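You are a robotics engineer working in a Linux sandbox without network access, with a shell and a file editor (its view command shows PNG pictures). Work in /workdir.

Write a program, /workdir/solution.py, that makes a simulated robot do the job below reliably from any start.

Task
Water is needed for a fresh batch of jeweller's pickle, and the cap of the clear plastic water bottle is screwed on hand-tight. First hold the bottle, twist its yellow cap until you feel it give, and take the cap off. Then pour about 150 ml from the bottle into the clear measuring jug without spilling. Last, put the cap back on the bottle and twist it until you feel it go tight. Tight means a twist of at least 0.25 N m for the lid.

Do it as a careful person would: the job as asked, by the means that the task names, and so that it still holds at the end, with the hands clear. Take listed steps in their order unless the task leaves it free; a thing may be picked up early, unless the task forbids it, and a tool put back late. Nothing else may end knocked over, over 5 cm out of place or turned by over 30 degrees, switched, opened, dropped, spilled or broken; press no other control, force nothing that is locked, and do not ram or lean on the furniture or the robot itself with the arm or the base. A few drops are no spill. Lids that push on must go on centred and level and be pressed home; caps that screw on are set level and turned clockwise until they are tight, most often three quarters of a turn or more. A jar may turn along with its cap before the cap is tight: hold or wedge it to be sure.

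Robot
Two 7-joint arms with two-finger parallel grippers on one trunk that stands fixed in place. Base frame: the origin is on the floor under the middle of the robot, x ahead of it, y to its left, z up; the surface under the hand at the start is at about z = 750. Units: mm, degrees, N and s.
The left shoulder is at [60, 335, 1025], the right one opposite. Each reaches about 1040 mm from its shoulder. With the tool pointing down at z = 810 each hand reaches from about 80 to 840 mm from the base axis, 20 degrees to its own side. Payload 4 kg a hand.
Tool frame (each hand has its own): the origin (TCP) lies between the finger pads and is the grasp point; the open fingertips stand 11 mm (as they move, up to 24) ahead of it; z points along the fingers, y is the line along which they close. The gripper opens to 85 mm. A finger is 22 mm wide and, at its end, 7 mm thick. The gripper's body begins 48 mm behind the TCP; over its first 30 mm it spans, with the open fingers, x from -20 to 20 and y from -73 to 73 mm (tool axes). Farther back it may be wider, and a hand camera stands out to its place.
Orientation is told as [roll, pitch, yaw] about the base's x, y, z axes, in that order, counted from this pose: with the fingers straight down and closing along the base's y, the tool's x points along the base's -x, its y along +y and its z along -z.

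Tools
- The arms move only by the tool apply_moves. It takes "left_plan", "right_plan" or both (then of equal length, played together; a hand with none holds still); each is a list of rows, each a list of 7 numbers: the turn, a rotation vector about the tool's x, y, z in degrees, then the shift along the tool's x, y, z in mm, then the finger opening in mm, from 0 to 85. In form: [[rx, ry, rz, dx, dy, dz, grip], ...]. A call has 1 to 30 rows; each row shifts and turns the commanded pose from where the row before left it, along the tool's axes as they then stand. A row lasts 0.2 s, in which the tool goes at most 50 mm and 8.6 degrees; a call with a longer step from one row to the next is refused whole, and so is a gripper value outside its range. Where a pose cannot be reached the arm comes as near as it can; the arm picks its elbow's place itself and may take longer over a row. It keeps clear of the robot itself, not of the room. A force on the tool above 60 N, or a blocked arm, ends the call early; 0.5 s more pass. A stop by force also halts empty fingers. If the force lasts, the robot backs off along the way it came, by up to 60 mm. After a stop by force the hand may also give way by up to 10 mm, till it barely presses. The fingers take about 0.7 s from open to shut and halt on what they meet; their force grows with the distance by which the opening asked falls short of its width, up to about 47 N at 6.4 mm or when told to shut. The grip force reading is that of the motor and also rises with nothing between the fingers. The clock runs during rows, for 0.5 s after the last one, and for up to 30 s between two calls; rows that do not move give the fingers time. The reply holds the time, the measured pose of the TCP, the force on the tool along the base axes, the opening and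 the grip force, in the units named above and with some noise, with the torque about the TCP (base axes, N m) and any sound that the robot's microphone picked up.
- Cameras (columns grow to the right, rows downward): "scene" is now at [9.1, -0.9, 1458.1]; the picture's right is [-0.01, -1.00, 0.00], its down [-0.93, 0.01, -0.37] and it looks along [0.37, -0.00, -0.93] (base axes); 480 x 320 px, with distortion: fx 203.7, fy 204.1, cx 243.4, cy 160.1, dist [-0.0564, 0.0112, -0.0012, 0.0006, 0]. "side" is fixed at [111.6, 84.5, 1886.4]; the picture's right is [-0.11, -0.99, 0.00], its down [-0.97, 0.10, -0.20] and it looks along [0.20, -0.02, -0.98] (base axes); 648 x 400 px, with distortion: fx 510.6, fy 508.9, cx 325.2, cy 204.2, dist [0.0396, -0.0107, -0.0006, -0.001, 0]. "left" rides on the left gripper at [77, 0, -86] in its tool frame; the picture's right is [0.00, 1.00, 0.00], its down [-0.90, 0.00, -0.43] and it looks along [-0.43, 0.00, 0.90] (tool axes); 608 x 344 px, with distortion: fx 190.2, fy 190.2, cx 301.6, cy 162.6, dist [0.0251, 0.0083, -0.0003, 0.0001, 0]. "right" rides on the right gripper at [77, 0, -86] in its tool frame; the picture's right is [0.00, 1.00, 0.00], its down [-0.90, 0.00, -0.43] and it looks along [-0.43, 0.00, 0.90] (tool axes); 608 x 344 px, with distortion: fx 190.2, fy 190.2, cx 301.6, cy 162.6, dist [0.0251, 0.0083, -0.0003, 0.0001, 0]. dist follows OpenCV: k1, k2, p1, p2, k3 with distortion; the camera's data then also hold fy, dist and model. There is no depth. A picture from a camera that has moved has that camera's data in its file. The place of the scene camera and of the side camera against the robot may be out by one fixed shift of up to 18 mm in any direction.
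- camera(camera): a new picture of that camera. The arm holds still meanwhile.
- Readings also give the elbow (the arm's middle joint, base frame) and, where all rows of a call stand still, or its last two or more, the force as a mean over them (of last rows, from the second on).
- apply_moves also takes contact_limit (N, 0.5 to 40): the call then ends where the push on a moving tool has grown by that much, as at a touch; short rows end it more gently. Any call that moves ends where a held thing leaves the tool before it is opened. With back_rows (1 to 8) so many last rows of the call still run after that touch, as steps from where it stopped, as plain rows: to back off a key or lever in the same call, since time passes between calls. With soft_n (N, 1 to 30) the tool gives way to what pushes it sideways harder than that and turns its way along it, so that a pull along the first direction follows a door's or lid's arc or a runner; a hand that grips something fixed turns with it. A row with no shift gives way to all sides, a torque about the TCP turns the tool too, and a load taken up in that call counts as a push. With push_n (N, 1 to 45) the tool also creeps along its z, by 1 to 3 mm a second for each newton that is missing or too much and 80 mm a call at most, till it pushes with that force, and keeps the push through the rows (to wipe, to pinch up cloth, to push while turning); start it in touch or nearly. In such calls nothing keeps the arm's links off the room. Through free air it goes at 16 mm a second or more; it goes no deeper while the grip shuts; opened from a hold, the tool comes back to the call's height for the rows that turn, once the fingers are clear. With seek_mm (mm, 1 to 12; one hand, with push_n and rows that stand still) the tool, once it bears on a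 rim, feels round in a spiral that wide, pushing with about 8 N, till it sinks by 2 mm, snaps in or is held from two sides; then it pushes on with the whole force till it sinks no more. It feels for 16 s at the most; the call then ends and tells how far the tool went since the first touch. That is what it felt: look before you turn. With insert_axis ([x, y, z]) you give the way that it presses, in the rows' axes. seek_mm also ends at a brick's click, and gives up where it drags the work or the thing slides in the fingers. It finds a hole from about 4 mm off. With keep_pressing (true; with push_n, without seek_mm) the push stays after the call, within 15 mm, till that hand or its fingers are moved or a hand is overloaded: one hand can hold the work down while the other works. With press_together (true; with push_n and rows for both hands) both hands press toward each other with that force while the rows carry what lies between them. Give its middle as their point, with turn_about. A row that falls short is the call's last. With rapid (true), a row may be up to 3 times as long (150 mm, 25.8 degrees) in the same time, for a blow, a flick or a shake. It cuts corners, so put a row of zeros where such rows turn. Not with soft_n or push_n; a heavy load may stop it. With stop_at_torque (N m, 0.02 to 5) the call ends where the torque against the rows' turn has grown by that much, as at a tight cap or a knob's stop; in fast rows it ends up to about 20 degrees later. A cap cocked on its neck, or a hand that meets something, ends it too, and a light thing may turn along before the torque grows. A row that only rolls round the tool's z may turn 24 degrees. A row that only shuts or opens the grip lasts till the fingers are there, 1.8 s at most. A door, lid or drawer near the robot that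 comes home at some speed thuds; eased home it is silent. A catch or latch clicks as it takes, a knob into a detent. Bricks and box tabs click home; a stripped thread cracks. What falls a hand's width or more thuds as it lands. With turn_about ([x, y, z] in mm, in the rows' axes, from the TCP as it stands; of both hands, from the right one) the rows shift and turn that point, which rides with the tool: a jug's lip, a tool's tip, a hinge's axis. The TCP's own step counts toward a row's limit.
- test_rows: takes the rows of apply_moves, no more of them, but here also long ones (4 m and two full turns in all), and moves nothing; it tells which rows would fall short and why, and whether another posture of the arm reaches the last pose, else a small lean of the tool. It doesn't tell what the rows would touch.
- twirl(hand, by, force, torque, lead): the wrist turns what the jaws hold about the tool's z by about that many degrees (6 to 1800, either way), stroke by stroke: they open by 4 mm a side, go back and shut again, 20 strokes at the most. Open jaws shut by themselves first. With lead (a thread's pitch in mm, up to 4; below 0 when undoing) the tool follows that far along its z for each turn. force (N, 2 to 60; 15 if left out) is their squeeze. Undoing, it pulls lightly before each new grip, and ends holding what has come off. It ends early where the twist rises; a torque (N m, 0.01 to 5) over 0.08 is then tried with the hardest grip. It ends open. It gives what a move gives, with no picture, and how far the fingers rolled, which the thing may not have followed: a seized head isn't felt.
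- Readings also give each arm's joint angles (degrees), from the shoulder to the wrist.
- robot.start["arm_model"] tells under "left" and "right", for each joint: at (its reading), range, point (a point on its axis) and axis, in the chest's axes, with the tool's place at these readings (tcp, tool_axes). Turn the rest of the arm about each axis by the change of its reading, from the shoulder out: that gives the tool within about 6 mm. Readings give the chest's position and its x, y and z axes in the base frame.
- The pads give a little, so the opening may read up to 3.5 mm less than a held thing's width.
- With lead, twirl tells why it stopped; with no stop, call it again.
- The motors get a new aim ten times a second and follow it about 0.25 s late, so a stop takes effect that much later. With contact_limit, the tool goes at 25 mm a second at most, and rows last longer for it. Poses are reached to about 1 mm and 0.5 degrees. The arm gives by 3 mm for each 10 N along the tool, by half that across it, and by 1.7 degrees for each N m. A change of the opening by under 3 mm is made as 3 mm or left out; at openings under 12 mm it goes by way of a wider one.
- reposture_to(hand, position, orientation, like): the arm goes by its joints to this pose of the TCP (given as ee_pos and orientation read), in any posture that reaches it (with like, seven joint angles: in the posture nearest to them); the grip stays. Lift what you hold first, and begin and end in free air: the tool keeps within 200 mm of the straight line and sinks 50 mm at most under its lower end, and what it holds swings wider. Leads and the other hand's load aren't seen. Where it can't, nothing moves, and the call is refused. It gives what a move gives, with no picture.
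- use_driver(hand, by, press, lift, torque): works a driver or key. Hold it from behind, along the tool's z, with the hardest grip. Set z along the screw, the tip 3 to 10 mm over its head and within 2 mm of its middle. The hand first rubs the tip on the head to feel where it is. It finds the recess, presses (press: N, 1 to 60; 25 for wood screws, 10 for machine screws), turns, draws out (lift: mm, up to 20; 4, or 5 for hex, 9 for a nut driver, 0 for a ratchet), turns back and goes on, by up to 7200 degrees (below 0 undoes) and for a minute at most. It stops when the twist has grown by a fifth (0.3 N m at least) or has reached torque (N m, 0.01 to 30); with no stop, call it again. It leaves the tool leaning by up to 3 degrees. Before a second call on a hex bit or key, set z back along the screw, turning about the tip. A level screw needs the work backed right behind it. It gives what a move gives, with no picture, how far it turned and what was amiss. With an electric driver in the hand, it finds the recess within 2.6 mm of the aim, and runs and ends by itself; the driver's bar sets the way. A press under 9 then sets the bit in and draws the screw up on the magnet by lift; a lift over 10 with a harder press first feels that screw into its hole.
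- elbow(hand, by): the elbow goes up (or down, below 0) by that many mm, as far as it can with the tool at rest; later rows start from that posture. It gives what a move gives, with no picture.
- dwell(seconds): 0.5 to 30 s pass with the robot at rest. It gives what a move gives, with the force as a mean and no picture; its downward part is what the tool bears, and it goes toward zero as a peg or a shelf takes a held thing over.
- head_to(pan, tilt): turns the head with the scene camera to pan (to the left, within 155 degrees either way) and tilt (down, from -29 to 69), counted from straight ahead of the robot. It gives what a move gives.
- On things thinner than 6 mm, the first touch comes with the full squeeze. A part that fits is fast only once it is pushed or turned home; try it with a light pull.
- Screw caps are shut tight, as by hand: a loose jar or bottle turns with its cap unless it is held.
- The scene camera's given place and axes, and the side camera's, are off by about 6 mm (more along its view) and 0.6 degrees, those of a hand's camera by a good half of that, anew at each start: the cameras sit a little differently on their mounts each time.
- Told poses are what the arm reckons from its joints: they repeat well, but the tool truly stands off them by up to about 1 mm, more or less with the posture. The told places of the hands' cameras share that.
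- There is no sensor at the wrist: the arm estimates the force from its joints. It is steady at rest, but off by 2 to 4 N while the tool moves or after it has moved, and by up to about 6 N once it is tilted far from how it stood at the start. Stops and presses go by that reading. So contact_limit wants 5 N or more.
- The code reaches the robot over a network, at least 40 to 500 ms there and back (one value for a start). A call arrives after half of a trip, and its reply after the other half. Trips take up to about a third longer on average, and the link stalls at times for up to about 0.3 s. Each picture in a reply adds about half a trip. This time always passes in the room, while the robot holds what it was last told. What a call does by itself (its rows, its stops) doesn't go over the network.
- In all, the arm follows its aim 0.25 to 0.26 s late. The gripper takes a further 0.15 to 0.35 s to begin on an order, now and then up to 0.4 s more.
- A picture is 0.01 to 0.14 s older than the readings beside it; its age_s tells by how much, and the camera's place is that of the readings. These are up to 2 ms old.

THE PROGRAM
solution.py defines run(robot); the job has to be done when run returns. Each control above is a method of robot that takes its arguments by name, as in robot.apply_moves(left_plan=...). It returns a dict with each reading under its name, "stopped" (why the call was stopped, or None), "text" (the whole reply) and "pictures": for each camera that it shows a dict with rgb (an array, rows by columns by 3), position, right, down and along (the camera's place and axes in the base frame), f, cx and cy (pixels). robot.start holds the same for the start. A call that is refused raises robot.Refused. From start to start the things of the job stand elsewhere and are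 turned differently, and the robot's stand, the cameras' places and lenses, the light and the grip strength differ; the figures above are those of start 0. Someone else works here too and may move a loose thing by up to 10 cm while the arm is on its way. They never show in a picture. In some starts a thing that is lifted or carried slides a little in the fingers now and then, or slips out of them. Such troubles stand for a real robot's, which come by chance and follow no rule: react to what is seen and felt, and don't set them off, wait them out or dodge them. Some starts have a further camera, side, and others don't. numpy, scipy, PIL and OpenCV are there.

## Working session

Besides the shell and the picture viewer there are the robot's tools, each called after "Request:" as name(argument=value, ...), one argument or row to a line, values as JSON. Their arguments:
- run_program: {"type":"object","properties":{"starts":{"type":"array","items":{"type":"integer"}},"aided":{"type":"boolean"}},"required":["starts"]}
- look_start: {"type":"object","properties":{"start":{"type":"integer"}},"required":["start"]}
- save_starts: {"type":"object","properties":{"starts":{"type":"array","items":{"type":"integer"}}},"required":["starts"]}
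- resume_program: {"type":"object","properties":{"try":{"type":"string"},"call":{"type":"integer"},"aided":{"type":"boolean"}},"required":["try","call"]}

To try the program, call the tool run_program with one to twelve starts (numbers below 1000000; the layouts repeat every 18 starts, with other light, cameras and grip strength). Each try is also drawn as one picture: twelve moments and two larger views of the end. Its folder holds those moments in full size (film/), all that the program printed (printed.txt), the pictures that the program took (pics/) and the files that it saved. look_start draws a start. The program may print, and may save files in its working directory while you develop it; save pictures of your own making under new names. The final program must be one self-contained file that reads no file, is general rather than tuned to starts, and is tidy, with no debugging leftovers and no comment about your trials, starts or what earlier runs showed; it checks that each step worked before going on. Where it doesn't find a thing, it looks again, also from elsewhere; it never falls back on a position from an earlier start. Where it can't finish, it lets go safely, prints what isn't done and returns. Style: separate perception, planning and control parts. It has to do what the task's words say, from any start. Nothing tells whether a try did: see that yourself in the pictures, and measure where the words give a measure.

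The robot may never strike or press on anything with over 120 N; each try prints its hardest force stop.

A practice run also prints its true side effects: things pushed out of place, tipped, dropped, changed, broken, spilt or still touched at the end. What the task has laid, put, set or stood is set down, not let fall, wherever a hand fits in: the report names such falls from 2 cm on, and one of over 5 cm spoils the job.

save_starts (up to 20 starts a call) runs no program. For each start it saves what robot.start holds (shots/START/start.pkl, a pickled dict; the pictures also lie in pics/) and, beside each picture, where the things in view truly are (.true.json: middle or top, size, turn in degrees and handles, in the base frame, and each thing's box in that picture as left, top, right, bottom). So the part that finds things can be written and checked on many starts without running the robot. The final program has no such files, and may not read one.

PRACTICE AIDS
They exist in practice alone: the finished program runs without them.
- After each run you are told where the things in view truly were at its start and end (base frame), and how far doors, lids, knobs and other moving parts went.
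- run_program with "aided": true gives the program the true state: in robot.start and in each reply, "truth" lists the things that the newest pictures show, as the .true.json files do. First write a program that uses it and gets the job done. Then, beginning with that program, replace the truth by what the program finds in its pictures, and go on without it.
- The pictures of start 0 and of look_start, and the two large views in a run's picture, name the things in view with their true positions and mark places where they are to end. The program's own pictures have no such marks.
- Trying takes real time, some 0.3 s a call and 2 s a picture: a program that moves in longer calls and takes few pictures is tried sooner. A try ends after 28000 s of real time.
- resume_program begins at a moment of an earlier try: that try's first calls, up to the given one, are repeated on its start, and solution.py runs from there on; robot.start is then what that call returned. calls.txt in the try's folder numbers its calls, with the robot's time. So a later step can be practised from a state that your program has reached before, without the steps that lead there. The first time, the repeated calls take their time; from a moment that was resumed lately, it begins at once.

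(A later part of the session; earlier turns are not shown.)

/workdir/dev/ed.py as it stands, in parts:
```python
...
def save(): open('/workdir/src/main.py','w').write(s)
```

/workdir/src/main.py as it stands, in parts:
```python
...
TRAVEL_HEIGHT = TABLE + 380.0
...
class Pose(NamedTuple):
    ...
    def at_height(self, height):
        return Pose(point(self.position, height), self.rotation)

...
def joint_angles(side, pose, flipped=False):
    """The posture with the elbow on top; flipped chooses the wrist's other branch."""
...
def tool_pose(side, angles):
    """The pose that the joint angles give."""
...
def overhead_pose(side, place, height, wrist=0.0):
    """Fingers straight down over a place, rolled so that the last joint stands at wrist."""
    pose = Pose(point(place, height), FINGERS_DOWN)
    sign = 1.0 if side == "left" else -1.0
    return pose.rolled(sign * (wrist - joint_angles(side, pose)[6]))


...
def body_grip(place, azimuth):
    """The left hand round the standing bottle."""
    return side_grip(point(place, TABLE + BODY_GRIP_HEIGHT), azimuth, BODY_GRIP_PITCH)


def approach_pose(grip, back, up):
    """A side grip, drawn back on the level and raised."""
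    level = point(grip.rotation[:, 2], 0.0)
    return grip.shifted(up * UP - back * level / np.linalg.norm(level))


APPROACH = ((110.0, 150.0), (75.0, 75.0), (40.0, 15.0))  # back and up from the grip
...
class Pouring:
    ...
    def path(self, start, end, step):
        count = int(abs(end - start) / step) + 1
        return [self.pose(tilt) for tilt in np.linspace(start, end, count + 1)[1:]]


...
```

```bash
cd /workdir; sed -n 900,1507p src/main.py
```

```text
    def hover(self, place, height, wrist=0.0):
        self.swing_to(overhead_pose(self.side, place, height, wrist))

    def rise_to(self, height, **pace):
        if self.pose.position[2] < height:
            self.go(self.aim.at_height(height), **pace)

    def lower_to(self, pose):
        """Lower what the hand holds to where it should stand; True if it was felt to land."""
        self.follow([pose.shifted(-8.0 * UP)], speed=2.0, contact_limit=6.0)
        return self.pose.position[2] > pose.position[2] - 5.0

    def jaws(self, opening):
        self.opening = float(opening)
        self.rest(1)

    def holds(self, width):
        return 0.94 < self.reading("width") / width < 1.12 and self.reading("grip_force") > 6.0

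    def shut_on(self, width):
        """Feel for a thing of about that width, and grip it hard only if it is there."""
        for opening in (0.9 * width, 0.0):
            self.jaws(opening)
            if not self.holds(width):
                return False
        return True

    def rest(self, rows, **limits):
        self.play(np.zeros((rows, 6)), **limits)


class Lookout:
    """Finds the jug and the bottle, and keeps the views that show the table as it now is."""

    def __init__(self, link):
        self.link = link
        self.views = [View(picture) for picture in link.readings["pictures"].values()]
        self.jug = None
        self.jug_marks = {}  # by camera: where and how clearly it sees the jug from afar

    def look(self, camera):
        self.views.append(self.link.look(camera))
        return self.views[-1]

    def look_anew(self, arm, spots):
        """Forget the old views, and look from the head and from above each of the spots."""
        self.views = []
        for spot in spots:
            self.look("scene")
            arm.hover(spot, TRAVEL_HEIGHT)
            self.look(arm.side)

    def find_jug(self, arm):
        """Measure the jug from above, confirm it from afar, and leave the arm at standby."""
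        self.link.call("head_to", pan=0.0, tilt=62.0)
        self.look("scene")
        for spots in ((), JUG_SPOTS, JUG_SPOTS[::-1]):
            if spots:
                self.look_anew(arm, spots)
            guess, _ = best_jug_place(self.views, *JUG_AREA)
            arm.hover(guess, LOOK_HEIGHT + 30.0)
            self.jug, support = best_jug_place([self.look(arm.side)], guess, (130.0, 130.0))
            arm.swing_to(standby_pose(self.jug))
            marks = {camera: best_jug_place([self.look(camera)], self.jug, (30.0, 30.0))
                     for camera in (arm.side, "scene")}
            self.jug_marks = {name: mark for name, mark in marks.items() if mark[1] > JUG_SUPPORT}
            note("jug", guess, self.jug, support, list(marks.values()))
            if self.jug_marks and support > 0.8 * JUG_SUPPORT:
                return
        raise Trouble("the jug was not found")

    def jug_is_in_place(self):
        """Whether a camera that saw the jug from afar still sees it at the same place."""
        for camera, (place, support) in self.jug_marks.items():
            now = best_jug_place([self.link.look(camera)], place, (5.0, 5.0))[1]
            note("jug check", camera, now, support)
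            if now > 0.7 * support:
                return True
        return False

    def sight(self, arm, guess, finder):
        """Measure a place from two rolls of the hand, which cancels the camera's error."""
        places, rolls = [], []
        for wrist in (65.0, -65.0, 65.0, -65.0, 130.0, 0.0, -130.0):
            arm.hover(guess, LOOK_HEIGHT, wrist)
            place = finder(self.look(arm.side), guess)
            note("seen", arm.side, place)
            if place is None:
                continue
            if distance(place, guess) > 25.0:
                guess, places, rolls = place, [], []
                continue
            roll = arm.pose.rotation[:2, :2]
            if places and abs(np.linalg.det(roll - rolls[-1])) > 1.0:
                error = np.linalg.solve(roll - rolls[-1], place - places[-1])
                note("sighted", arm.side, place - roll @ error, error)
                if np.linalg.norm(error) < 14.0:
                    return place - roll @ error
            places.append(place)
            rolls.append(roll)
        return None

    def find_cap(self, arm, band, spots):
        """The place of the cap, shut on the bottle or loose as the band tells, or None."""
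        for sweep in ((), spots, spots[::-1]):
            if sweep:
                self.look_anew(arm, sweep)
            for guess in cap_candidates(self.views, band)[:2]:
                place = self.sight(arm, guess, partial(cap_near, band=band))
                if place is not None:
                    return place
        return None


class BottleHand(Arm):
    """The left hand: it holds the bottle, reads its water and tips it."""

    def __init__(self, link):
        super().__init__(link, "left")
        self.grip = None  # the pose round the standing bottle, while the hand is there
        self.ring = None  # where the camera sees the neck's ring in a good grip
        self.pouring = None  # set while the bottle is off the table

    @property
    def bottle(self):
        return self.grip.to_base(FOOT_IN_TOOL)[:2]

    @property
    def tilt(self):
        axis = self.pose.rotation @ -FOOT_IN_TOOL / BODY_GRIP_HEIGHT
        return np.degrees(np.arccos(np.clip(axis[2], -1.0, 1.0)))

    def shift_bottle(self, start, end):
        """Carry the shut bottle by its cap, just clear of the table; False if that fails."""
        grip = overhead_pose(self.side, start, CAP_GRIP_HEIGHT, -65.0)
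        self.opening = 60.0
        self.swing_to(grip.at_height(LOOK_HEIGHT))
        self.go(grip.shifted(30.0 * UP))
        seen = cap_near(self.look(), start)
        done = (seen is not None and distance(seen, start) < 12.0
                and not self.follow([grip], speed=5.0, contact_limit=10.0)
                and self.shut_on(CAP_WIDTH))
        if done:
            there = Pose(point(end, CAP_GRIP_HEIGHT), grip.rotation)
            done = not (self.follow([grip.shifted(9.0 * UP)], speed=3.0)
                        or self.follow([there.shifted(9.0 * UP)], speed=15.0))
            self.lower_to(self.aim.at_height(CAP_GRIP_HEIGHT))
        self.jaws(60.0)
        self.rise_to(LOOK_HEIGHT)
        return done

    def take(self, place, azimuth):
        """Grip the bottle from its side; False if it is not at the place."""
        grip = body_grip(place, azimuth)
        self.opening = OPEN
        self.rise_to(TRAVEL_HEIGHT)
        self.swing_to(approach_pose(grip, *APPROACH[0]).at_height(TRAVEL_HEIGHT), flipped=True)
        self.grip = grip
        for back, up in APPROACH:
            self.go(approach_pose(grip, back, up), speed=20.0)
            if not cap_is_at(self.look(), place):
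                break
        else:
            if (not self.follow([grip], speed=5.0, contact_limit=10.0)
                    and self.shut_on(BOTTLE_WIDTH)):
                return True
        self.withdraw()
        return False

    def withdraw(self):
        """Let the bottle go, and leave by the way of the approach."""
        if self.grip is not None:
            self.jaws(OPEN)
            poses = [approach_pose(self.grip, back, up) for back, up in APPROACH[::-1]]
            path = [pose for pose in poses if pose.position[2] > self.pose.position[2] - 2.0]
            self.go(*path, poses[-1].at_height(TRAVEL_HEIGHT), speed=20.0)
            self.grip = None

    def inspect(self):
        """The water in the upright open bottle, if it shows, and the bottle's slide in the hand."""
        for _ in range(3):
            self.rest(5)
            view, pose = self.look(), self.pose
            foot = pose.to_base(FOOT_IN_TOOL)
            offset = band_offset(view, RING, foot)
            if offset is not None:
                if self.ring is None:
                    self.ring = offset @ pose.rotation
                level, contrast = water_level(view, foot + offset)
                note("level", level, contrast, volume_below(level), offset @ pose.rotation - self.ring)
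                volume = volume_below(level) if contrast > WATER_CONTRAST else None
                return Inspection(volume, offset @ pose.rotation - self.ring)
        raise Trouble("the bottle's neck is out of sight")

    def regrip(self):
        """Let the bottle stand free, and take it again as it was held at first."""
        self.jaws(OPEN)
        self.follow([self.grip], speed=3.0, contact_limit=10.0)
        slide = self.inspect().slide + (0.0, 0.0, BODY_GRIP_DRAG)
        shift = point(self.grip.rotation @ slide, 0.0)
        self.grip = self.grip.shifted(shift)
        if (np.linalg.norm(shift) > 30.0 or self.follow([self.grip], speed=3.0, contact_limit=10.0)
                or not self.shut_on(BOTTLE_WIDTH)):
            raise Trouble("the bottle could not be gripped again")
        self.ring = None
        self.inspect()

    def carry(self, *path, speed=20.0):
        """Move the upright bottle; False if it has not stayed in the fingers."""
        return not self.follow(path, speed=speed, spin=4.0) and self.holds(BOTTLE_WIDTH)

    def lift(self, pouring):
        """Bring the bottle upright over the jug; returns what it saw on the way, None at a slip."""
        self.pouring = pouring
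        upright = pouring.pose(0.0)
        above = self.grip.at_height(upright.position[2])
        if not (self.carry(self.grip.shifted(10.0 * UP), speed=4.0) and self.carry(above)):
            return None
        seen = self.inspect()
        return [seen, self.inspect()] if self.carry(*carry_path(above, upright)) else None

    def tip(self, tilt, rate):
        """Tip the bottle over the jug by rate degrees a row."""
        self.go(*self.pouring.path(self.pouring.tilt_of(self.aim), tilt, rate))

    def pour_down_to(self, onset, tilt):
        """Tip gently through the water's onset, creep up to the tilt and let the stream run out."""
        self.tip(onset - 4.0, 1.5)
        self.tip(tilt - 0.7, 0.4)
        lag = tilt - 0.7 - self.tilt
        self.tip(tilt + np.clip(lag, -0.6, 1.0), 0.4)
        self.link.call("dwell", seconds=4.0)
        reached = self.tilt
        note("tilt", tilt, lag, reached)
        self.tip(tilt - 12.0, 2.0)
        self.tip(0.0, 4.0)
        return reached

    def put_down(self):
        """Stand the bottle on its place, and mend the grip if it has slid."""
        if self.pouring is None:
            return
        if self.tilt > 5.0:
            self.tip(0.0, 4.0)
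        above, low = self.grip.at_height(self.aim.position[2]), self.grip.shifted(30.0 * UP)
        if self.reading("width") < RING.radius:
            self.jaws(OPEN)
            if not self.is_at(above):
                self.grip, self.pouring = self.aim, None
                raise Trouble("the bottle has slipped out of the fingers")
        if not self.is_at(above):
            self.go(*carry_path(self.aim, above), speed=20.0, spin=4.0)
        if self.holds(BOTTLE_WIDTH) and above.position[2] > low.position[2]:
            self.carry(low)
        self.follow([self.grip], speed=2.0, contact_limit=8.0)
        self.pouring = None
        if not self.holds(BOTTLE_WIDTH) or self.inspect().has_slid:
            self.regrip()

    def read_volume(self):
        """The water that is left, read with the bottle upright in a good grip."""
        seen = self.inspect()
        if seen.has_slid or seen.volume is None:
            self.put_down()
            seen = self.inspect()
        return seen.volume


class CapHand(Arm):
    """The right hand: it takes the cap off, lays it aside, and screws it on again."""

    STROKE = 130.0
    TIGHTENING_STROKE = 90.0
    GAP = 46.0  # the opening round the cap

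    def __init__(self, link):
        super().__init__(link, "right")
        self.aloft = False  # whether it has lifted the cap off the neck or the table
        self.cap_depth = None  # how far ahead of the TCP the camera saw the cap's top before that
        self.upside_down = False  # how the cap looked when it was last held over the neck

    @property
    def carries_cap(self):
        return self.aloft and self.holds(CAP_WIDTH)

    @property
    def twist(self):
        """The clockwise torque on the cap as both arms feel it, with their offset."""
        return (self.reading("moment")[2] - self.link.readings["left_moment"][2]) / 2

    def screw(self, angle, rate, **limits):
        """Turn the cap along its thread; clockwise is positive."""
        count = int(np.ceil(abs(angle) / rate))
        step = [0.0, 0.0, angle / count, 0.0, 0.0, angle / count * CAP_LEAD / 360.0]
        return self.play([step] * count, **limits)

    def descend(self, pose):
        """Go over a pose and down to it, by feel where things may stand; True if stopped."""
        clear = max(pose.position[2] + 25.0, CLUTTER_HEIGHT)
        path = [pose.at_height(self.aim.position[2]), pose.at_height(clear)]
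        return self.follow(path, speed=12.0) or self.follow([pose], speed=5.0, contact_limit=10.0)

    def take(self, grip):
        """Come down on the cap from above; True if it is then in the fingers."""
        self.opening = self.GAP
        self.swing_to(grip.at_height(LOOK_HEIGHT))
        self.descend(grip)
        return self.pose.position[2] < grip.position[2] + 4.0 and self.shut_on(CAP_WIDTH)

    def regrip(self, back, rise=0.0):
        """Let the cap go, roll back and rise as given, and grip it again."""
        self.jaws(self.GAP)
        count = int(abs(back) / 16.0) + 1
        self.play([[0.0, 0.0, back / count, 0.0, 0.0, -rise / count]] * count)
        if not self.shut_on(CAP_WIDTH):
            raise Trouble("the cap is no longer on the neck")

    def take_off(self, place):
        """Twist the cap till it gives, unscrew it stroke by stroke, and lift it off the neck."""
        if not self.take(overhead_pose(self.side, place, CAP_GRIP_HEIGHT, -self.STROKE / 2)):
            raise Trouble("the cap was not gripped")
        idle = self.twist
        for turned in np.arange(25.0, self.STROKE, 25.0):
            self.screw(-25.0, 2.0)
            note("loosen", turned, self.twist - idle)
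            if idle - self.twist < LOOSE_TORQUE:
                break
        else:
            raise Trouble("the cap did not give")
        self.screw(turned - self.STROKE, 8.0)
        for stroke in range(6):
            self.regrip(self.STROKE)
            self.screw(-self.STROKE, 8.0)
            if stroke and self._lifts_off():
                return
        raise Trouble("the cap did not come off")

    def _lifts_off(self):
        """Pull lightly; False if the thread still holds the cap."""
        seat = self.aim
        self.cap_depth = held_cap_depth(self.look(), self.pose)
        stopped = self.follow([seat.shifted(14.0 * UP)], speed=2.0, contact_limit=10.0)
        if stopped and self.holds(CAP_WIDTH):
            self.follow([seat], speed=2.0)
            return False
        self.aloft = True
        return True

    def lay_down(self, rest):
        """Lay the cap on the table; where no table is felt, the hand keeps it."""
        if not self.descend(rest.shifted(20.0 * UP)) and self.lower_to(rest):
            self.withdraw()
        self.clear_off()

    def pick_up(self, grip):
        """Take the loose cap and lift it higher than the neck; at a miss, rise again."""
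        if not self.take(grip):
            self.withdraw()
            return
        self.cap_depth = held_cap_depth(self.look(), self.pose)
        self.aloft = True
        self.follow([grip.at_height(CAP_GRIP_HEIGHT + 22.0)], speed=12.0)

    def set_on(self, neck):
        """Lower the cap over the neck, and grip it there by its wall alone; False if that fails."""
        above = overhead_pose(self.side, neck, CAP_GRIP_HEIGHT + 22.0, self.STROKE / 2)
        if not self.carries_cap or self.follow([above], speed=12.0):
            return False
        view = self.look()
        depth = held_cap_depth(view, self.pose)
        self.upside_down = depth is not None and held_cap_is_hollow(view, self.pose, depth)
        slide = 0.0 if None in (depth, self.cap_depth) else self.cap_depth - depth
        if slide > CAP_SLIDE_LIMIT:
            return False
        sunk = CAP_GRIP_HEIGHT + CAP_SUNK - slide
        self.follow([above.at_height(sunk + 6.0)], speed=4.0, contact_limit=6.0)
        self.follow([above.at_height(sunk - 9.0)], speed=1.0, contact_limit=6.0)
        self.rest(4, push_n=5.0)
        note("set on", slide, self.pose.position[2] - sunk)
        on_rim = self.pose.position[2] > sunk - 2.0
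        if on_rim and not self.upside_down:
            self.rest(4, push_n=8.0, seek_mm=5.0)
            note("sought", self.pose.position[2] - sunk, self.pose.position - above.position)
            on_rim = self.pose.position[2] > sunk
        if on_rim or not self.carries_cap:
            self.follow([self.aim.at_height(above.position[2])], speed=4.0)
            return False
        self.aloft = False
        if abs(slide) > 2.5:
            self.regrip(0.0, CAP_GRIP_HEIGHT + 2.0 - self.pose.position[2])
        return True

    def turn_over(self, grip):
        """Stand the cap on the mouth, turn it over from the side, and take it from above again."""
        top = self.aim.at_height(CAP_GRIP_HEIGHT + 3.0)
        self.lower_to(top)
        self.withdraw()
        beside = approach_pose(grip, 60.0, 0.0)
        self.swing_to(beside.at_height(TRAVEL_HEIGHT), flipped=True)
        stopped = self.follow([beside, grip], speed=5.0, contact_limit=10.0)
        if not stopped and self.shut_on(CAP_WIDTH):
            raised = grip.shifted(25.0 * UP)
            roll = np.copysign(90.0, self.reading("joint angles")[6])
            self.follow([raised], speed=4.0)
            self.follow([raised.rolled(roll), raised.rolled(2 * roll)], spin=8.0)
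            self.lower_to(self.aim.at_height(CAP_TURN_HEIGHT))
            beside = beside.rolled(2 * roll)
        self.jaws(self.GAP)
        self.go(beside, beside.at_height(TRAVEL_HEIGHT), speed=12.0)
        self.pick_up(top)

    def tighten(self):
        """Screw the cap down till it binds, and binds again at once; returns how far it turned."""
        total, bound = 0.0, False
        for _ in range(10):
            start, bound_before = self.aim, bound
            bound = self.screw(self.TIGHTENING_STROKE, 3.0, stop_at_torque=TIGHT_TORQUE)
            turned = turn_between(start.rotation, self.aim.rotation)[2]
            total += turned
            note("stroke", total, bound)
            if bound and bound_before and turned < 10.0 and self.holds(CAP_WIDTH):
                return total
            self.regrip(-turned, CAP_GRIP_HEIGHT + 1.0 - self.pose.position[2])
        raise Trouble("the cap did not go tight")

    def withdraw(self):
        self.jaws(self.GAP)
        self.aloft = False
        self.rise_to(LOOK_HEIGHT, speed=20.0)

    def clear_off(self):
        """Rise clear of everything, with open fingers unless they carry the cap."""
        if self.carries_cap:
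            self.follow([self.aim.at_height(LOOK_HEIGHT)], speed=12.0)
        elif self.opening != self.GAP or self.pose.position[2] < LOOK_HEIGHT - 5.0:
            self.withdraw()


class Job:
    """The steps of the job."""

    def __init__(self, robot):
        link = Link(robot)
        self.lookout, self.left, self.right = Lookout(link), BottleHand(link), CapHand(link)
        self.home = None  # where the bottle stood before a hand moved it
        self.cap = None  # where the loose cap was laid

    def hold_bottle(self):
        """Grip the bottle from its side, after moving it to where there is room if need be."""
        self.lookout.find_jug(self.right)
        for retry in range(5):
            if retry:
                self.left.rise_to(TRAVEL_HEIGHT)
                self.lookout.look_anew(self.left, BOTTLE_SPOTS)
            bottle = self.lookout.find_cap(self.left, CAP, BOTTLE_SPOTS)
            if bottle is None:
                raise Trouble("the bottle was not found")
            plan = plan_work_place(TableMap(self.lookout.views, bottle), bottle, self.lookout.jug)
            note("work place", plan)
            if plan is not None:
                place, azimuth = plan
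                if distance(place, bottle) > 1.0:
                    self.home = bottle
                    shifted = self.left.shift_bottle(bottle, place)
                    place = self.lookout.sight(self.left, place, cap_near) if shifted else None
                if place is not None and self.left.take(place, azimuth):
                    if self.home is None:
                        self.home = place
                    return
        raise Trouble("the bottle could not be gripped")

    def map_round(self, place):
        """The table's map for the right hand, while the left one holds the standing bottle."""
        return add_work_place(TableMap(self.lookout.views, place), self.left.grip, self.lookout.jug)

    def lay_cap_aside(self):
        """Lay the cap on the table; where there is no room, the hand keeps it."""
        if self.right.carries_cap:
            bottle = self.left.bottle
            rest = plan_cap_rest(self.map_round(bottle), bottle, self.right.pose.rotation)
            note("cap rest", rest and rest.position)
            if rest is not None:
                self.cap = rest.position[:2]
                self.right.lay_down(rest)
        self.right.clear_off()

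    def fetch_cap(self):
        """Pick the loose cap up from where it now lies."""
        guess = self.left.bottle if self.cap is None else self.cap
        place = self.lookout.sight(self.right, guess, partial(cap_near, band=LOOSE_CAP))
        if place is None:
            self.lookout.look_anew(self.right, CAP_SPOTS[:1])
            place = self.lookout.find_cap(self.right, LOOSE_CAP, CAP_SPOTS)
        if place is None:
            raise Trouble("the cap was not found")
        self.right.pick_up(plan_cap_pick(self.map_round(place), place))

    def uncap(self):
        """Hold the bottle, take its cap off and lay it aside."""
        self.hold_bottle()
        cap = self.lookout.sight(self.right, self.left.bottle, cap_near)
        if cap is None:
            raise Trouble("the right hand did not find the cap")
        self.right.take_off(cap)
        self.lay_cap_aside()

    def bring_over_jug(self):
        """Have the bottle over the jug in a safe grip; returns what was seen of it on the way."""
        if not self.lookout.jug_is_in_place():
            self.left.put_down()
            self.lookout.views = []
            self.lookout.find_jug(self.right)
        if self.left.pouring is not None:
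            return []
        for tolerance in BOTTLE_SLIDE_LIMITS:
            seen = self.left.lift(plan_pouring(self.lookout.jug))
            if seen and np.linalg.norm(seen[-1].slide) < tolerance:
                return seen
            self.left.put_down()
        raise Trouble("the bottle keeps slipping in the fingers")

    def pour(self):
        """Pour most of the dose, learn from it how the bottle pours, then pour the rest."""
        self.park_right()
        seen = [self.left.inspect(), *self.bring_over_jug()]
        volumes = [each.volume for each in seen if each.volume and not each.has_slid]
        if not volumes:
            raise Trouble("the water's level was not seen")
        dosing = Dosing(np.median(volumes))
        for _ in range(6):
            self.bring_over_jug()
            onset, tilt = dosing.next_tilts()
            self.left.tip(onset - 15.0, 4.0)
            if not self.lookout.jug_is_in_place():
                continue
            reached = self.left.pour_down_to(onset, tilt)
            dosing.learn(reached, self.left.read_volume())
            note("poured", dosing.poured, "corr", dosing.lags[-1])
            if dosing.poured > DOSE - DOSE_TOLERANCE:
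                break
        if abs(dosing.poured - DOSE) > 3.0 * DOSE_TOLERANCE:
            raise Trouble(f"{dosing.poured:.0f} ml were poured")
        print(f"Poured about {dosing.poured:.0f} ml.")

    def recap(self):
        """Stand the bottle down, and screw the cap on; a cap that is cocked is set on anew."""
        self.left.put_down()
        if not self.left.holds(BOTTLE_WIDTH):
            raise Trouble("the bottle is not held")
        for _ in range(8):
            neck = self.lookout.sight(self.right, self.left.bottle, neck_near)
            if neck is None:
                raise Trouble("the bottle's neck was not found")
            if not self.right.carries_cap:
                self.fetch_cap()
            if self.right.set_on(neck):
                turned = self.right.tighten()
                if turned > LEAST_TURN:
                    print(f"The cap went tight after {turned:.0f} degrees.")
                    return
                self.right.withdraw()
                self.right.take_off(neck)
            if self.right.carries_cap and self.right.upside_down:
                self.right.turn_over(plan_cap_turn(self.map_round(neck), neck))
            else:
                self.lay_cap_aside()
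        raise Trouble("the cap did not go on straight")

    def let_go(self):
        """Set down what the hands hold, and take them away."""
        for step in (self.left.put_down, self.lay_cap_aside, self.park_right, self.left.withdraw):
            with suppress(Trouble):
                step()

    def park_right(self):
        if self.lookout.jug is not None:
            self.right.swing_to(standby_pose(self.lookout.jug))

    def put_back(self, place):
        """Return the shut bottle to where it stood, if it was moved far."""
        if distance(place, self.home) > 40.0:
            with suppress(Trouble):
                place = self.lookout.sight(self.left, place, cap_near)
                if place is not None:
                    self.left.shift_bottle(place, self.home)


def attempt(step, what):
    """Do a step; where it fails, tell what is left undone."""
    try:
        step()
    except Trouble as trouble:
        print(f"Not done: {what} ({trouble})")
        return False
    return True


def run(robot):
    job = Job(robot)
    shut_at = None
    if attempt(job.uncap, "taking the cap off, pouring and capping"):
        attempt(job.pour, "pouring the water")
        if attempt(job.recap, "screwing the cap on"):
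            shut_at = job.left.bottle
    job.let_go()
    if shut_at is not None:
        job.put_back(shut_at)
```

```bash
cd /workdir; ls runs/023_start1061 runs/023_start1061/pics | head -150; cat runs/023_start1061/printed.txt; sed -n 140,200p runs/023_start1061/calls.txt
```

```text
runs/023_start1061:
calls.txt
film
film.png
pics
printed.txt
solution.py

runs/023_start1061/pics:
000_left.json
000_left.png
000_right.json
000_right.png
000_scene.json
000_scene.png
000_side.json
000_side.png
002_scene.json
002_scene.png
005_right.json
005_right.png
007_right.json
007_right.png
008_scene.json
008_scene.png
010_left.json
010_left.png
013_left.json
013_left.png
016_left.json
016_left.png
029_left.json
029_left.png
032_left.json
032_left.png
037_left.json
037_left.png
039_left.json
039_left.png
041_left.json
041_left.png
048_right.json
048_right.png
051_right.json
051_right.png
074_right.json
074_right.png
085_left.json
085_left.png
086_scene.json
086_scene.png
090_left.json
090_left.png
095_left.json
095_left.png
096_scene.json
096_scene.png
098_scene.json
098_scene.png
107_left.json
107_left.png
114_left.json
114_left.png
119_left.json
119_left.png
124_left.json
124_left.png
126_left.json
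126_left.png
127_scene.json
127_scene.png
131_left.json
131_left.png
136_left.json
136_left.png
138_scene.json
138_scene.png
147_left.json
147_left.png
154_left.json
154_left.png
158_left.json
158_left.png
164_left.json
164_left.png
166_right.json
166_right.png
169_right.json
169_right.png
171_right.json
171_right.png
173_right.json
173_right.png
183_right.json
183_right.png
185_right.json
185_right.png
187_right.json
187_right.png
190_right.json
190_right.png
197_right.json
197_right.png
200_right.json
200_right.png
Poured about 148 ml.
Not done: screwing the cap on (the cap is no longer on the neck)
140 285.0 s reposture_to
141 285.0 s camera
142 292.6 s reposture_to
143 292.6 s camera
144 300.0 s reposture_to
145 300.1 s camera
146 307.4 s reposture_to
147 307.4 s camera
148 318.6 s reposture_to
149 322.4 s apply_moves
150 327.4 s apply_moves
151 328.7 s apply_moves
152 329.9 s apply_moves
153 333.2 s apply_moves
154 337.0 s reposture_to
155 337.1 s camera
156 344.8 s reposture_to
157 344.8 s camera
158 352.5 s reposture_to
159 352.5 s camera
160 359.9 s reposture_to
161 359.9 s camera
162 370.6 s reposture_to
163 374.3 s apply_moves
164 379.3 s apply_moves
165 381.2 s apply_moves
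166 382.5 s apply_moves
167 382.5 s camera
168 386.9 s apply_moves
169 390.1 s apply_moves
170 390.1 s camera
171 391.1 s apply_moves
172 394.1 s apply_moves
173 395.4 s apply_moves
174 412.2 s apply_moves
175 419.1 s apply_moves
176 421.2 s apply_moves
177 423.0 s apply_moves
178 424.1 s apply_moves
179 425.3 s apply_moves
180 426.6 s apply_moves
181 427.4 s apply_moves
182 431.3 s reposture_to
183 432.7 s apply_moves
184 436.9 s apply_moves
```

```bash
cd /workdir; python3 - <<'E'
from PIL import Image, ImageDraw
names=['074_right','171_right','173_right','183_right','187_right','190_right','197_right','200_right']
W,H=608,344
im=Image.new('RGB',(W*2,H*4))
for i,n in enumerate(names):
    p=Image.open(f'runs/023_start1061/pics/{n}.png').convert('RGB')
    ImageDraw.Draw(p).text((5,5),n,fill=(255,0,0))
    im.paste(p,((i%2)*W,(i//2)*H))
im.save('dev/m0.png')
E
ls runs/023_start1061/film
```

```text
00_0s.png
01_27s.png
02_49s.png
03_83s.png
04_110s.png
05_133s.png
06_164s.png
07_196s.png
08_236s.png
09_293s.png
10_360s.png
11_437s.png
```

View /workdir/dev/m0.png

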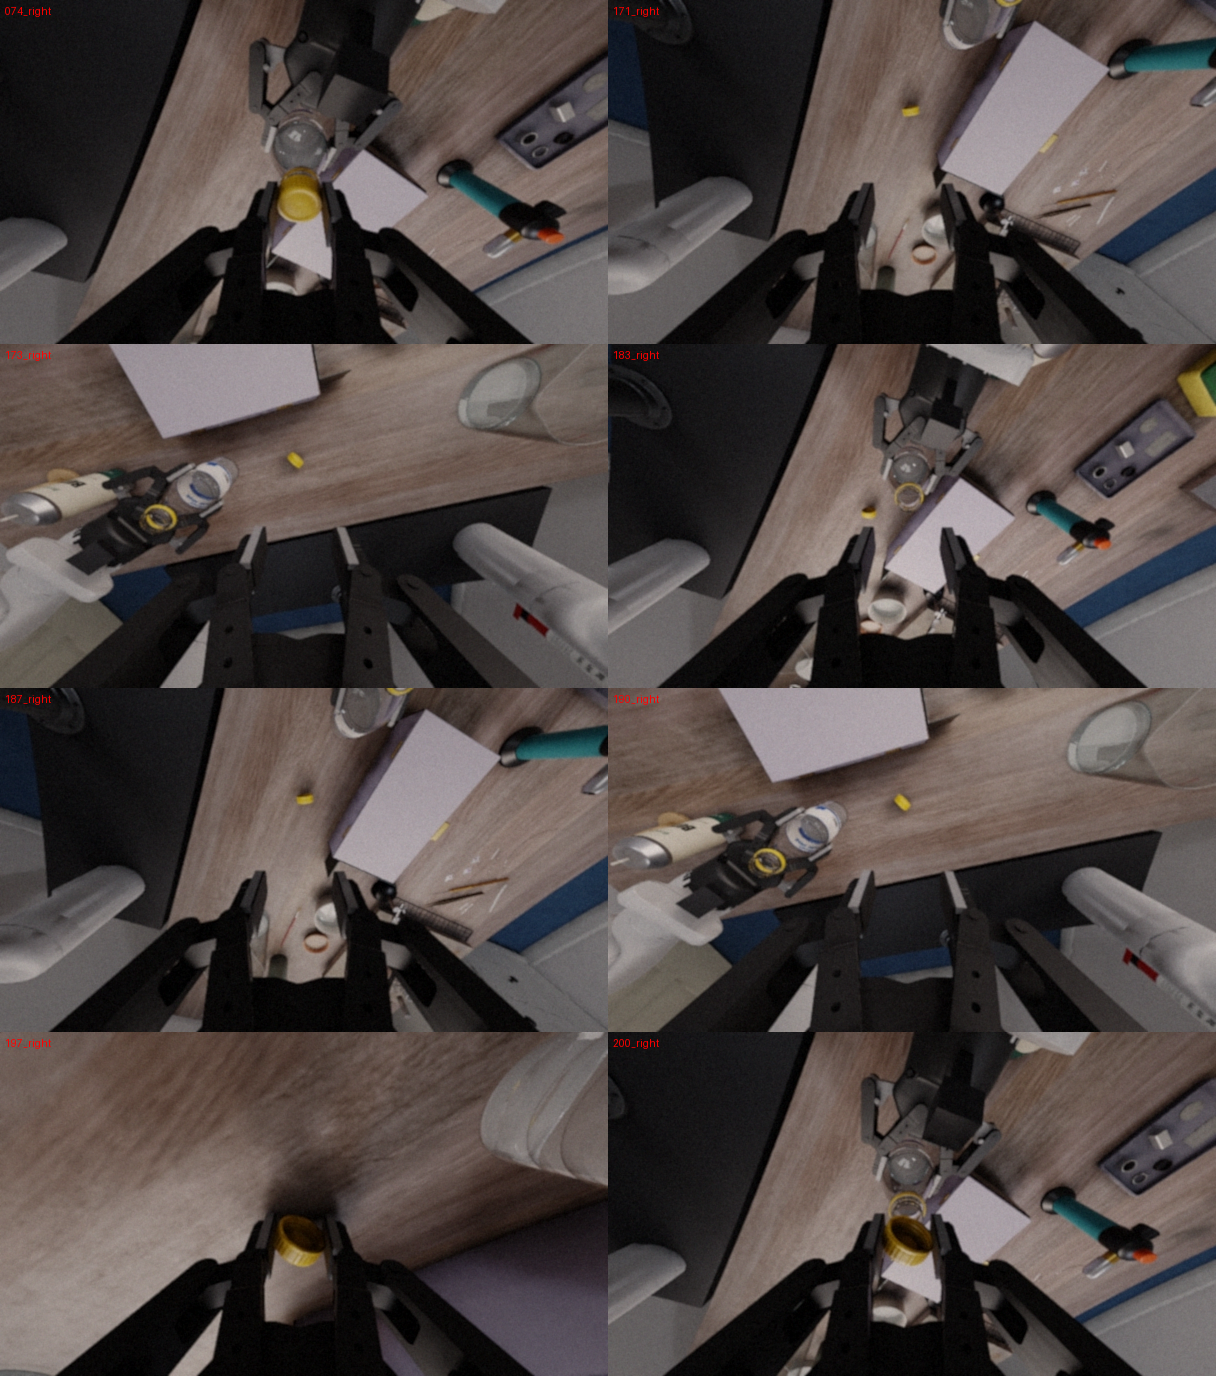

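```bash
cd /workdir; python3 - <<'E'
from PIL import Image, ImageDraw
items=[('074_right',(300,195)),('171_right',(302,110)),('173_right',(295,116)),('183_right',(260,168)),('187_right',(304,110)),('190_right',(294,114)),('197_right',(300,208)),('200_right',(300,205))]
im=Image.new('RGB',(4*320,2*320))
for i,(n,c) in enumerate(items):
    p=Image.open(f'runs/023_start1061/pics/{n}.png').convert('RGB')
    r=40 if n[:3] in('074','197','200') else 20
    p=p.crop((c[0]-r,c[1]-r,c[0]+r,c[1]+r)).resize((320,320),Image.BICUBIC)
    ImageDraw.Draw(p).text((5,5),n,fill=(255,0,0))
    im.paste(p,((i%4)*320,(i//4)*320))
im.save('dev/m0.png')
E
sed -n 55,85p runs/023_start1061/calls.txt; cat dev/rs.py; cat dev/resume_recap.py; cat dev/build.sh; cat dev/final.sh
```

```text
55 117.8 s apply_moves
56 119.1 s apply_moves
57 120.3 s apply_moves
58 124.2 s apply_moves
59 124.3 s camera
60 126.5 s apply_moves
61 132.6 s apply_moves
62 137.0 s apply_moves
63 138.8 s apply_moves
64 141.9 s apply_moves
65 142.7 s apply_moves
66 147.4 s reposture_to
67 148.9 s apply_moves
68 149.0 s camera
69 149.1 s camera
70 150.3 s apply_moves
71 152.7 s apply_moves
72 154.3 s apply_moves
73 154.3 s camera
74 160.9 s apply_moves
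75 162.7 s apply_moves
76 164.3 s apply_moves
77 164.3 s camera
78 164.5 s camera
79 168.5 s apply_moves
80 168.5 s camera
81 170.7 s apply_moves
82 175.7 s apply_moves
83 176.7 s apply_moves
84 181.2 s dwell
85 183.1 s apply_moves
import sys
from lv2 import *
for d in sorted(glob.glob('/workdir/runs/%s_*'%sys.argv[1])):
    out=[]
    for f in sorted(glob.glob(d+'/pics/*_right.png'),key=lambda f:int(os.path.basename(f).split('_')[0])):
        v=view(f); p=hand_pose(v); n=int(os.path.basename(f).split('_')[0])
        if n>30 and abs(p.position[2]-1080)>10: out.append('%d:z%.0f(%.0f,%.0f)'%(n,p.position[2]-750,*p.position[:2]) if abs(p.position[2]-1050)>5 else '%d'%n)
    print(d[-4:],' '.join(out))


def _run(robot):
    job = Job(robot)
    L, R = job.left, job.right
    L.opening = 0.0; R.opening = R.GAP
    L.grip = L.pose
    job.lookout.jug = np.array([248.0, -349.0]); job.lookout.views = []
    job.lookout.look("scene"); job.lookout.look("right")
    job.cap = np.array([313.4, 59.1])
    attempt(job.recap, "cap")
    job.let_go()
#!/bin/sh
cat /workdir/src/main.py /workdir/src/devtail.py > /workdir/solution.py && python3 -m py_compile /workdir/solution.py
#!/bin/sh
# the final program: main.py without its note() lines
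grep -v -E '^\s*note\(' /workdir/src/main.py > /workdir/solution.py
python3 -m py_compile /workdir/solution.py && awk 'length>100{print "long",NR}' /workdir/solution.py
```

View /workdir/dev/m0.png

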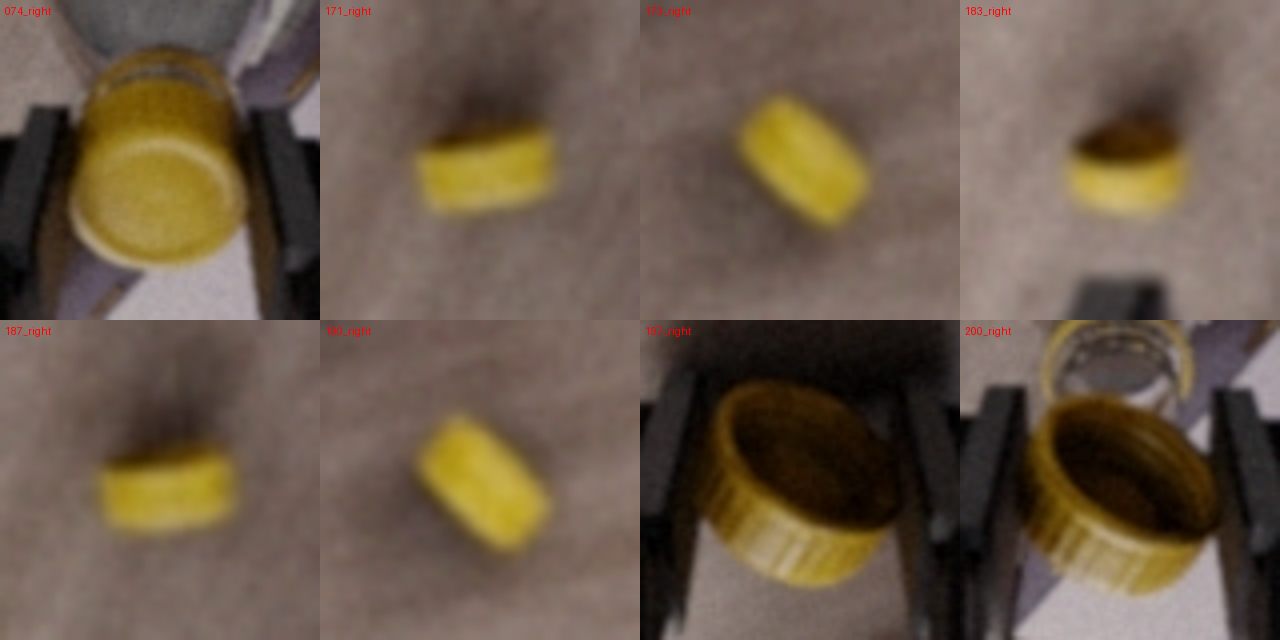

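View /workdir/runs/023_start1061/film.png

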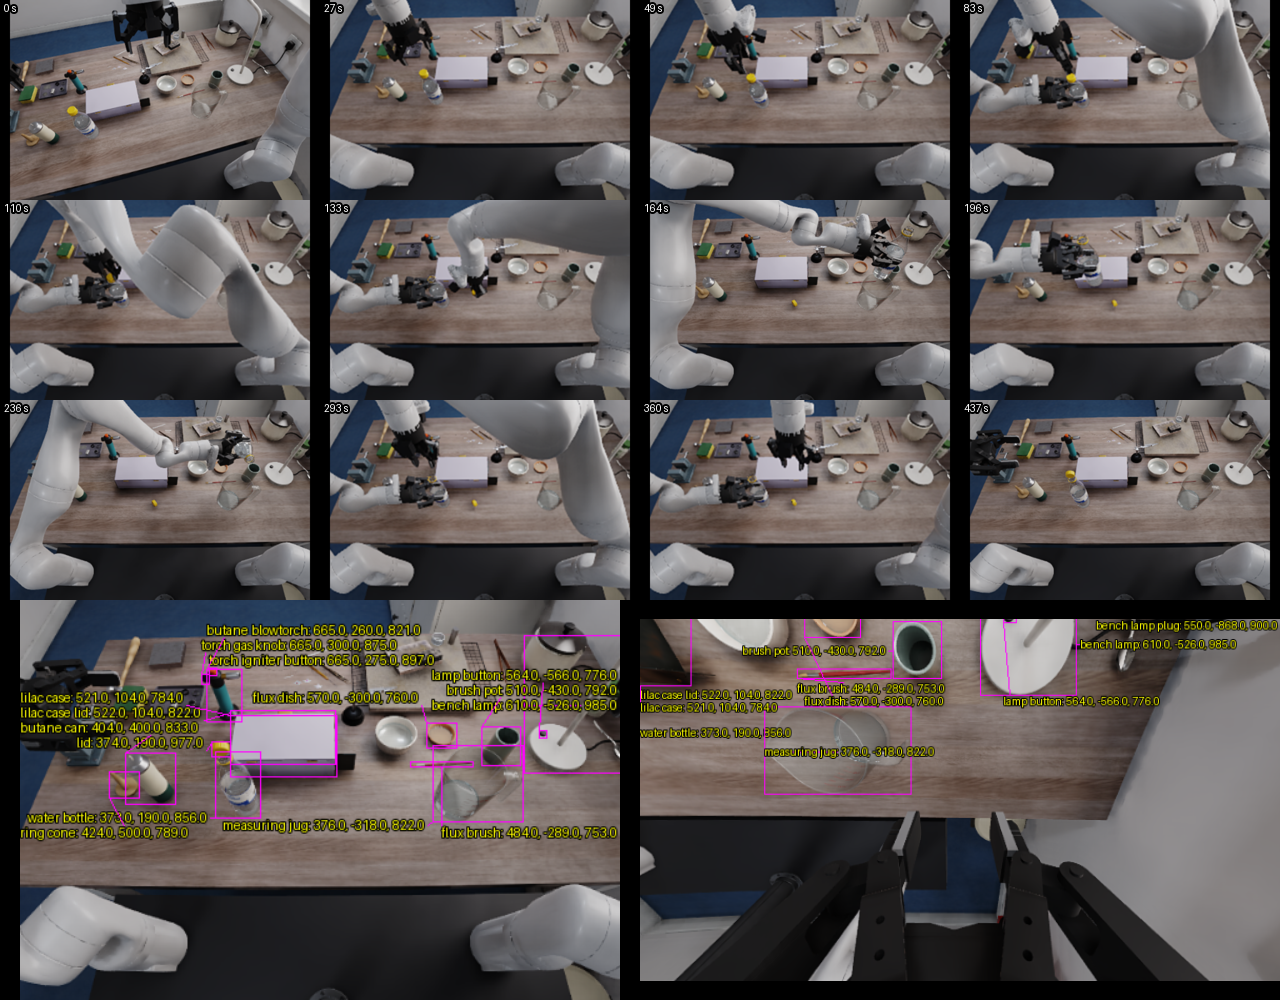

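```bash
cd /workdir; cat runs/023_start1059/calls.txt; cat runs/023_start1059/printed.txt; cat src/devtail.py; python3 - <<'E'
import sys; sys.path.insert(0,'/workdir/src')
import builtins; builtins.note=lambda *a:None
from main import *
np.set_printoptions(precision=0,suppress=True,linewidth=150)
place=np.array([212.,148.])
p0=overhead_pose('left',place,TRAVEL_HEIGHT,-65.)
start=joint_angles('left',p0)
for az in (-90,-100,-80):
    g=approach_pose(body_grip(place,az),*APPROACH[0]).at_height(TRAVEL_HEIGHT)
    goal=joint_angles('left',g,True)
    print(az,start,goal)
    for s in np.linspace(0,1,11):
        q=start+s*(goal-start); p=tool_pose('left',q)
        print('  ',round(s,1),q,p.position,np.round(p.rotation[:,2]*100))
E
```

```text
1 1.2 s head_to
2 1.3 s camera
3 11.4 s reposture_to
4 11.4 s camera
5 14.1 s reposture_to
6 14.1 s camera
7 14.2 s camera
8 26.6 s reposture_to
9 26.6 s camera
10 34.0 s reposture_to
11 34.0 s camera
12 35.8 s apply_moves
13 39.7 s reposture_to
14 40.9 s apply_moves
15 41.7 s reposture_to
Not done: taking the cap off, pouring and capping (the robot refused reposture_to: it found no way there; nothing moved)


# ---------------- development logging (not part of the final program) ----------------
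import json as _json, time as _time, traceback as _tb
_LOG = []
_STATE = {"n": 0, "truth": {}}
def _fmt(x):
    if isinstance(x, (list, tuple)): return "(" + " ".join(_fmt(v) for v in x) + ")"
    if isinstance(x, np.ndarray): return "[" + " ".join("%.1f" % v for v in x.ravel()) + "]"
    if isinstance(x, (float, np.floating)): return "%.3g" % x if abs(x) < 10 else "%.1f" % x
    return str(x)
def note(*a):
    _LOG.append("      # " + " ".join(_fmt(x) for x in a))
class _Spy:
    def __init__(s, robot):
        s._r = robot; s.start = robot.start; s.Refused = robot.Refused; s._rec = []; s._last = dict(robot.start)
        s._truth(robot.start)
    def _truth(s, rep):
        out = ""
        for o in rep.get("truth") or []:
            if o["name"] in ("water bottle", "lid", "measuring jug"):
                c = list(o["centre"])
                if o["name"] == "measuring jug":
                    y = np.radians(o["yaw"]); c = [round(c[0] - 16 * np.cos(y)), round(c[1] - 16 * np.sin(y)), c[2]]
                out += " %s %s y%g t%g" % (o["name"].split()[-1], " ".join("%g" % v for v in c), o["yaw"], o["tilt"])
        return out
    def __getattr__(s, name):
        def call(**kw):
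            _STATE["n"] += 1
            rep = getattr(s._r, name)(**kw)
            s._last.update(rep)
            s._rec.append({"n": _STATE["n"], "name": name, "camera": kw.get("camera"), "r": {k: v for k, v in s._last.items() if k.startswith(("left_", "right_", "clock"))}, "truth": [o for o in rep.get("truth") or [] if o["name"] in ("water bottle", "lid", "measuring jug")]})
            f = lambda v: " ".join("%g" % x for x in v)
            if name == "camera":
                _LOG.append("%d cam %s%s" % (_STATE["n"], kw["camera"], s._truth(rep)))
                return rep
            h = kw.get("hand") or ("right" if "right_plan" in kw else "left"); o = "left" if h == "right" else "right"
            rows = kw.get(h + "_plan", [])
            opt = " ".join("%s=%g" % (k[:7], v) for k, v in kw.items() if isinstance(v, (int, float)))
            _LOG.append("%d %s %s%s %s t=%.0f p %s o %s F %s M %s w %g q %s | M %s w %g" % (_STATE["n"], h[0].upper(), name[:5], len(rows) or "", opt, rep["clock"], f(rep[h + "_ee_pos"]), f(rep[h + "_orientation"]), f(rep[h + "_contact_force"]), f(rep[h + "_moment"]), rep[h + "_width"], f(np.round(rep[h + "_joint angles"])), rep[o + "_moment"][2], rep[o + "_width"]))
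            ex = [l for l in rep["text"].split("\n") if l.split(":")[0] not in rep and "joints allow" not in l and l.strip()]
            if ex or rep.get("stopped"): _LOG.append("      >> %s" % (ex or rep.get("stopped")))
            return rep
        return call
_run = run
def run(robot):
    spy = _Spy(robot)
    try:
        _run(spy)
    except Exception:
        print(_tb.format_exc()[-700:])
    finally:
        open("log.txt", "w").write("\n".join(_LOG) + "\n")
        _json.dump(spy._rec, open("rec.json", "w"), default=lambda v: np.asarray(v).tolist())
-90 [ 50. -10.   0. 100.   0.  90. -65.] [ -56.    8.    0.  129.  145. -111.  -24.]
   0.0 [ 50. -10.   0. 100.   0.  90. -65.] [ 212.  148. 1130.] [  -0.    0. -100.]
   0.1 [ 40.  -9.   0. 103.  14.  70. -61.] [ 363.  174. 1126.] [ 36.   1. -93.]
   0.2 [ 29.  -7.   0. 106.  29.  50. -57.] [ 486.  226. 1154.] [ 64.   7. -77.]
   0.3 [ 19.  -5.   0. 109.  43.  30. -53.] [ 570.  273. 1193.] [ 82.   9. -56.]
   0.4 [  8.  -3.   0. 112.  58.  10. -49.] [ 616.  300. 1218.] [ 91.   2. -41.]
   0.5 [ -3.  -1.   0. 115.  72. -10. -44.] [ 627.  307. 1212.] [ 93. -12. -35.]
   0.6 [-13.   1.   0. 118.  87. -30. -40.] [ 603.  301. 1176.] [ 87. -31. -39.]
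   0.7 [-24.   3.   0. 121. 101. -50. -36.] [ 540.  290. 1126.] [ 72. -51. -48.]
   0.8 [-35.   4.   0. 124. 116. -70. -32.] [ 443.  278. 1087.] [ 49. -69. -53.]
   0.9 [-45.   6.   0. 126. 130. -90. -28.] [ 326.  265. 1085.] [ 23. -85. -47.]
   1.0 [ -56.    8.    0.  129.  145. -111.  -24.] [ 212.  258. 1130.] [  0. -97. -26.]
-100 [ 50. -10.   0. 100.   0.  90. -65.] [ -44.   13.    0.  123.  143. -111.  -26.]
   0.0 [ 50. -10.   0. 100.   0.  90. -65.] [ 212.  148. 1130.] [  -0.    0. -100.]
   0.1 [ 41.  -8.   0. 103.  14.  70. -61.] [ 362.  165. 1128.] [ 36.  -0. -93.]
   0.2 [ 31.  -6.   0. 105.  29.  50. -57.] [ 488.  203. 1158.] [ 64.   3. -76.]
   0.3 [ 22.  -3.   0. 107.  43.  30. -53.] [ 577.  236. 1198.] [ 83.   3. -56.]
   0.4 [ 12.  -1.   0. 109.  57.  10. -49.] [ 627.  251. 1225.] [ 92.  -6. -39.]
   0.5 [  3.   1.   0. 112.  71. -11. -45.] [ 642.  248. 1222.] [ 92. -22. -33.]
   0.6 [ -6.   4.   0. 114.  86. -31. -41.] [ 621.  237. 1188.] [ 83. -42. -36.]
   0.7 [-16.   6.   0. 116. 100. -51. -38.] [ 560.  229. 1138.] [ 66. -61. -45.]
   0.8 [-25.   8.   0. 118. 114. -71. -34.] [ 465.  229. 1097.] [ 40. -77. -51.]
   0.9 [-35.  10.   0. 121. 129. -91. -30.] [ 347.  238. 1090.] [ 10. -88. -46.]
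   1.0 [ -44.   13.    0.  123.  143. -111.  -26.] [ 231.  256. 1130.] [-17. -95. -26.]
-80 [ 50. -10.   0. 100.   0.  90. -65.] [ -70.    3.    0.  135.  148. -111.  -21.]
   0.0 [ 50. -10.   0. 100.   0.  90. -65.] [ 212.  148. 1130.] [  -0.    0. -100.]
   0.1 [ 38.  -9.   0. 104.  15.  70. -61.] [ 365.  185. 1126.] [ 36.   2. -93.]
   0.2 [ 26.  -8.   0. 107.  30.  50. -56.] [ 485.  252. 1154.] [ 64.  11. -76.]
   0.3 [ 14.  -6.   0. 111.  45.  30. -52.] [ 563.  314. 1192.] [ 82.  15. -56.]
   0.4 [  2.  -5.   0. 114.  59.  10. -47.] [ 602.  354. 1215.] [ 91.  11. -41.]
   0.5 [-10.  -4.   0. 118.  74. -11. -43.] [ 606.  370. 1206.] [ 93.  -2. -36.]
   0.6 [-22.  -2.   0. 121.  89. -31. -39.] [ 577.  367. 1166.] [ 89. -19. -41.]
   0.7 [-34.  -1.   0. 125. 104. -51. -34.] [ 510.  352. 1114.] [ 77. -39. -51.]
   0.8 [-46.   1.   0. 128. 119. -71. -30.] [ 412.  325. 1076.] [ 57. -60. -56.]
   0.9 [-58.   2.   0. 132. 134. -91. -25.] [ 298.  289. 1078.] [ 35. -80. -49.]
   1.0 [ -70.    3.    0.  135.  148. -111.  -21.] [ 193.  256. 1130.] [ 17. -95. -26.]
```

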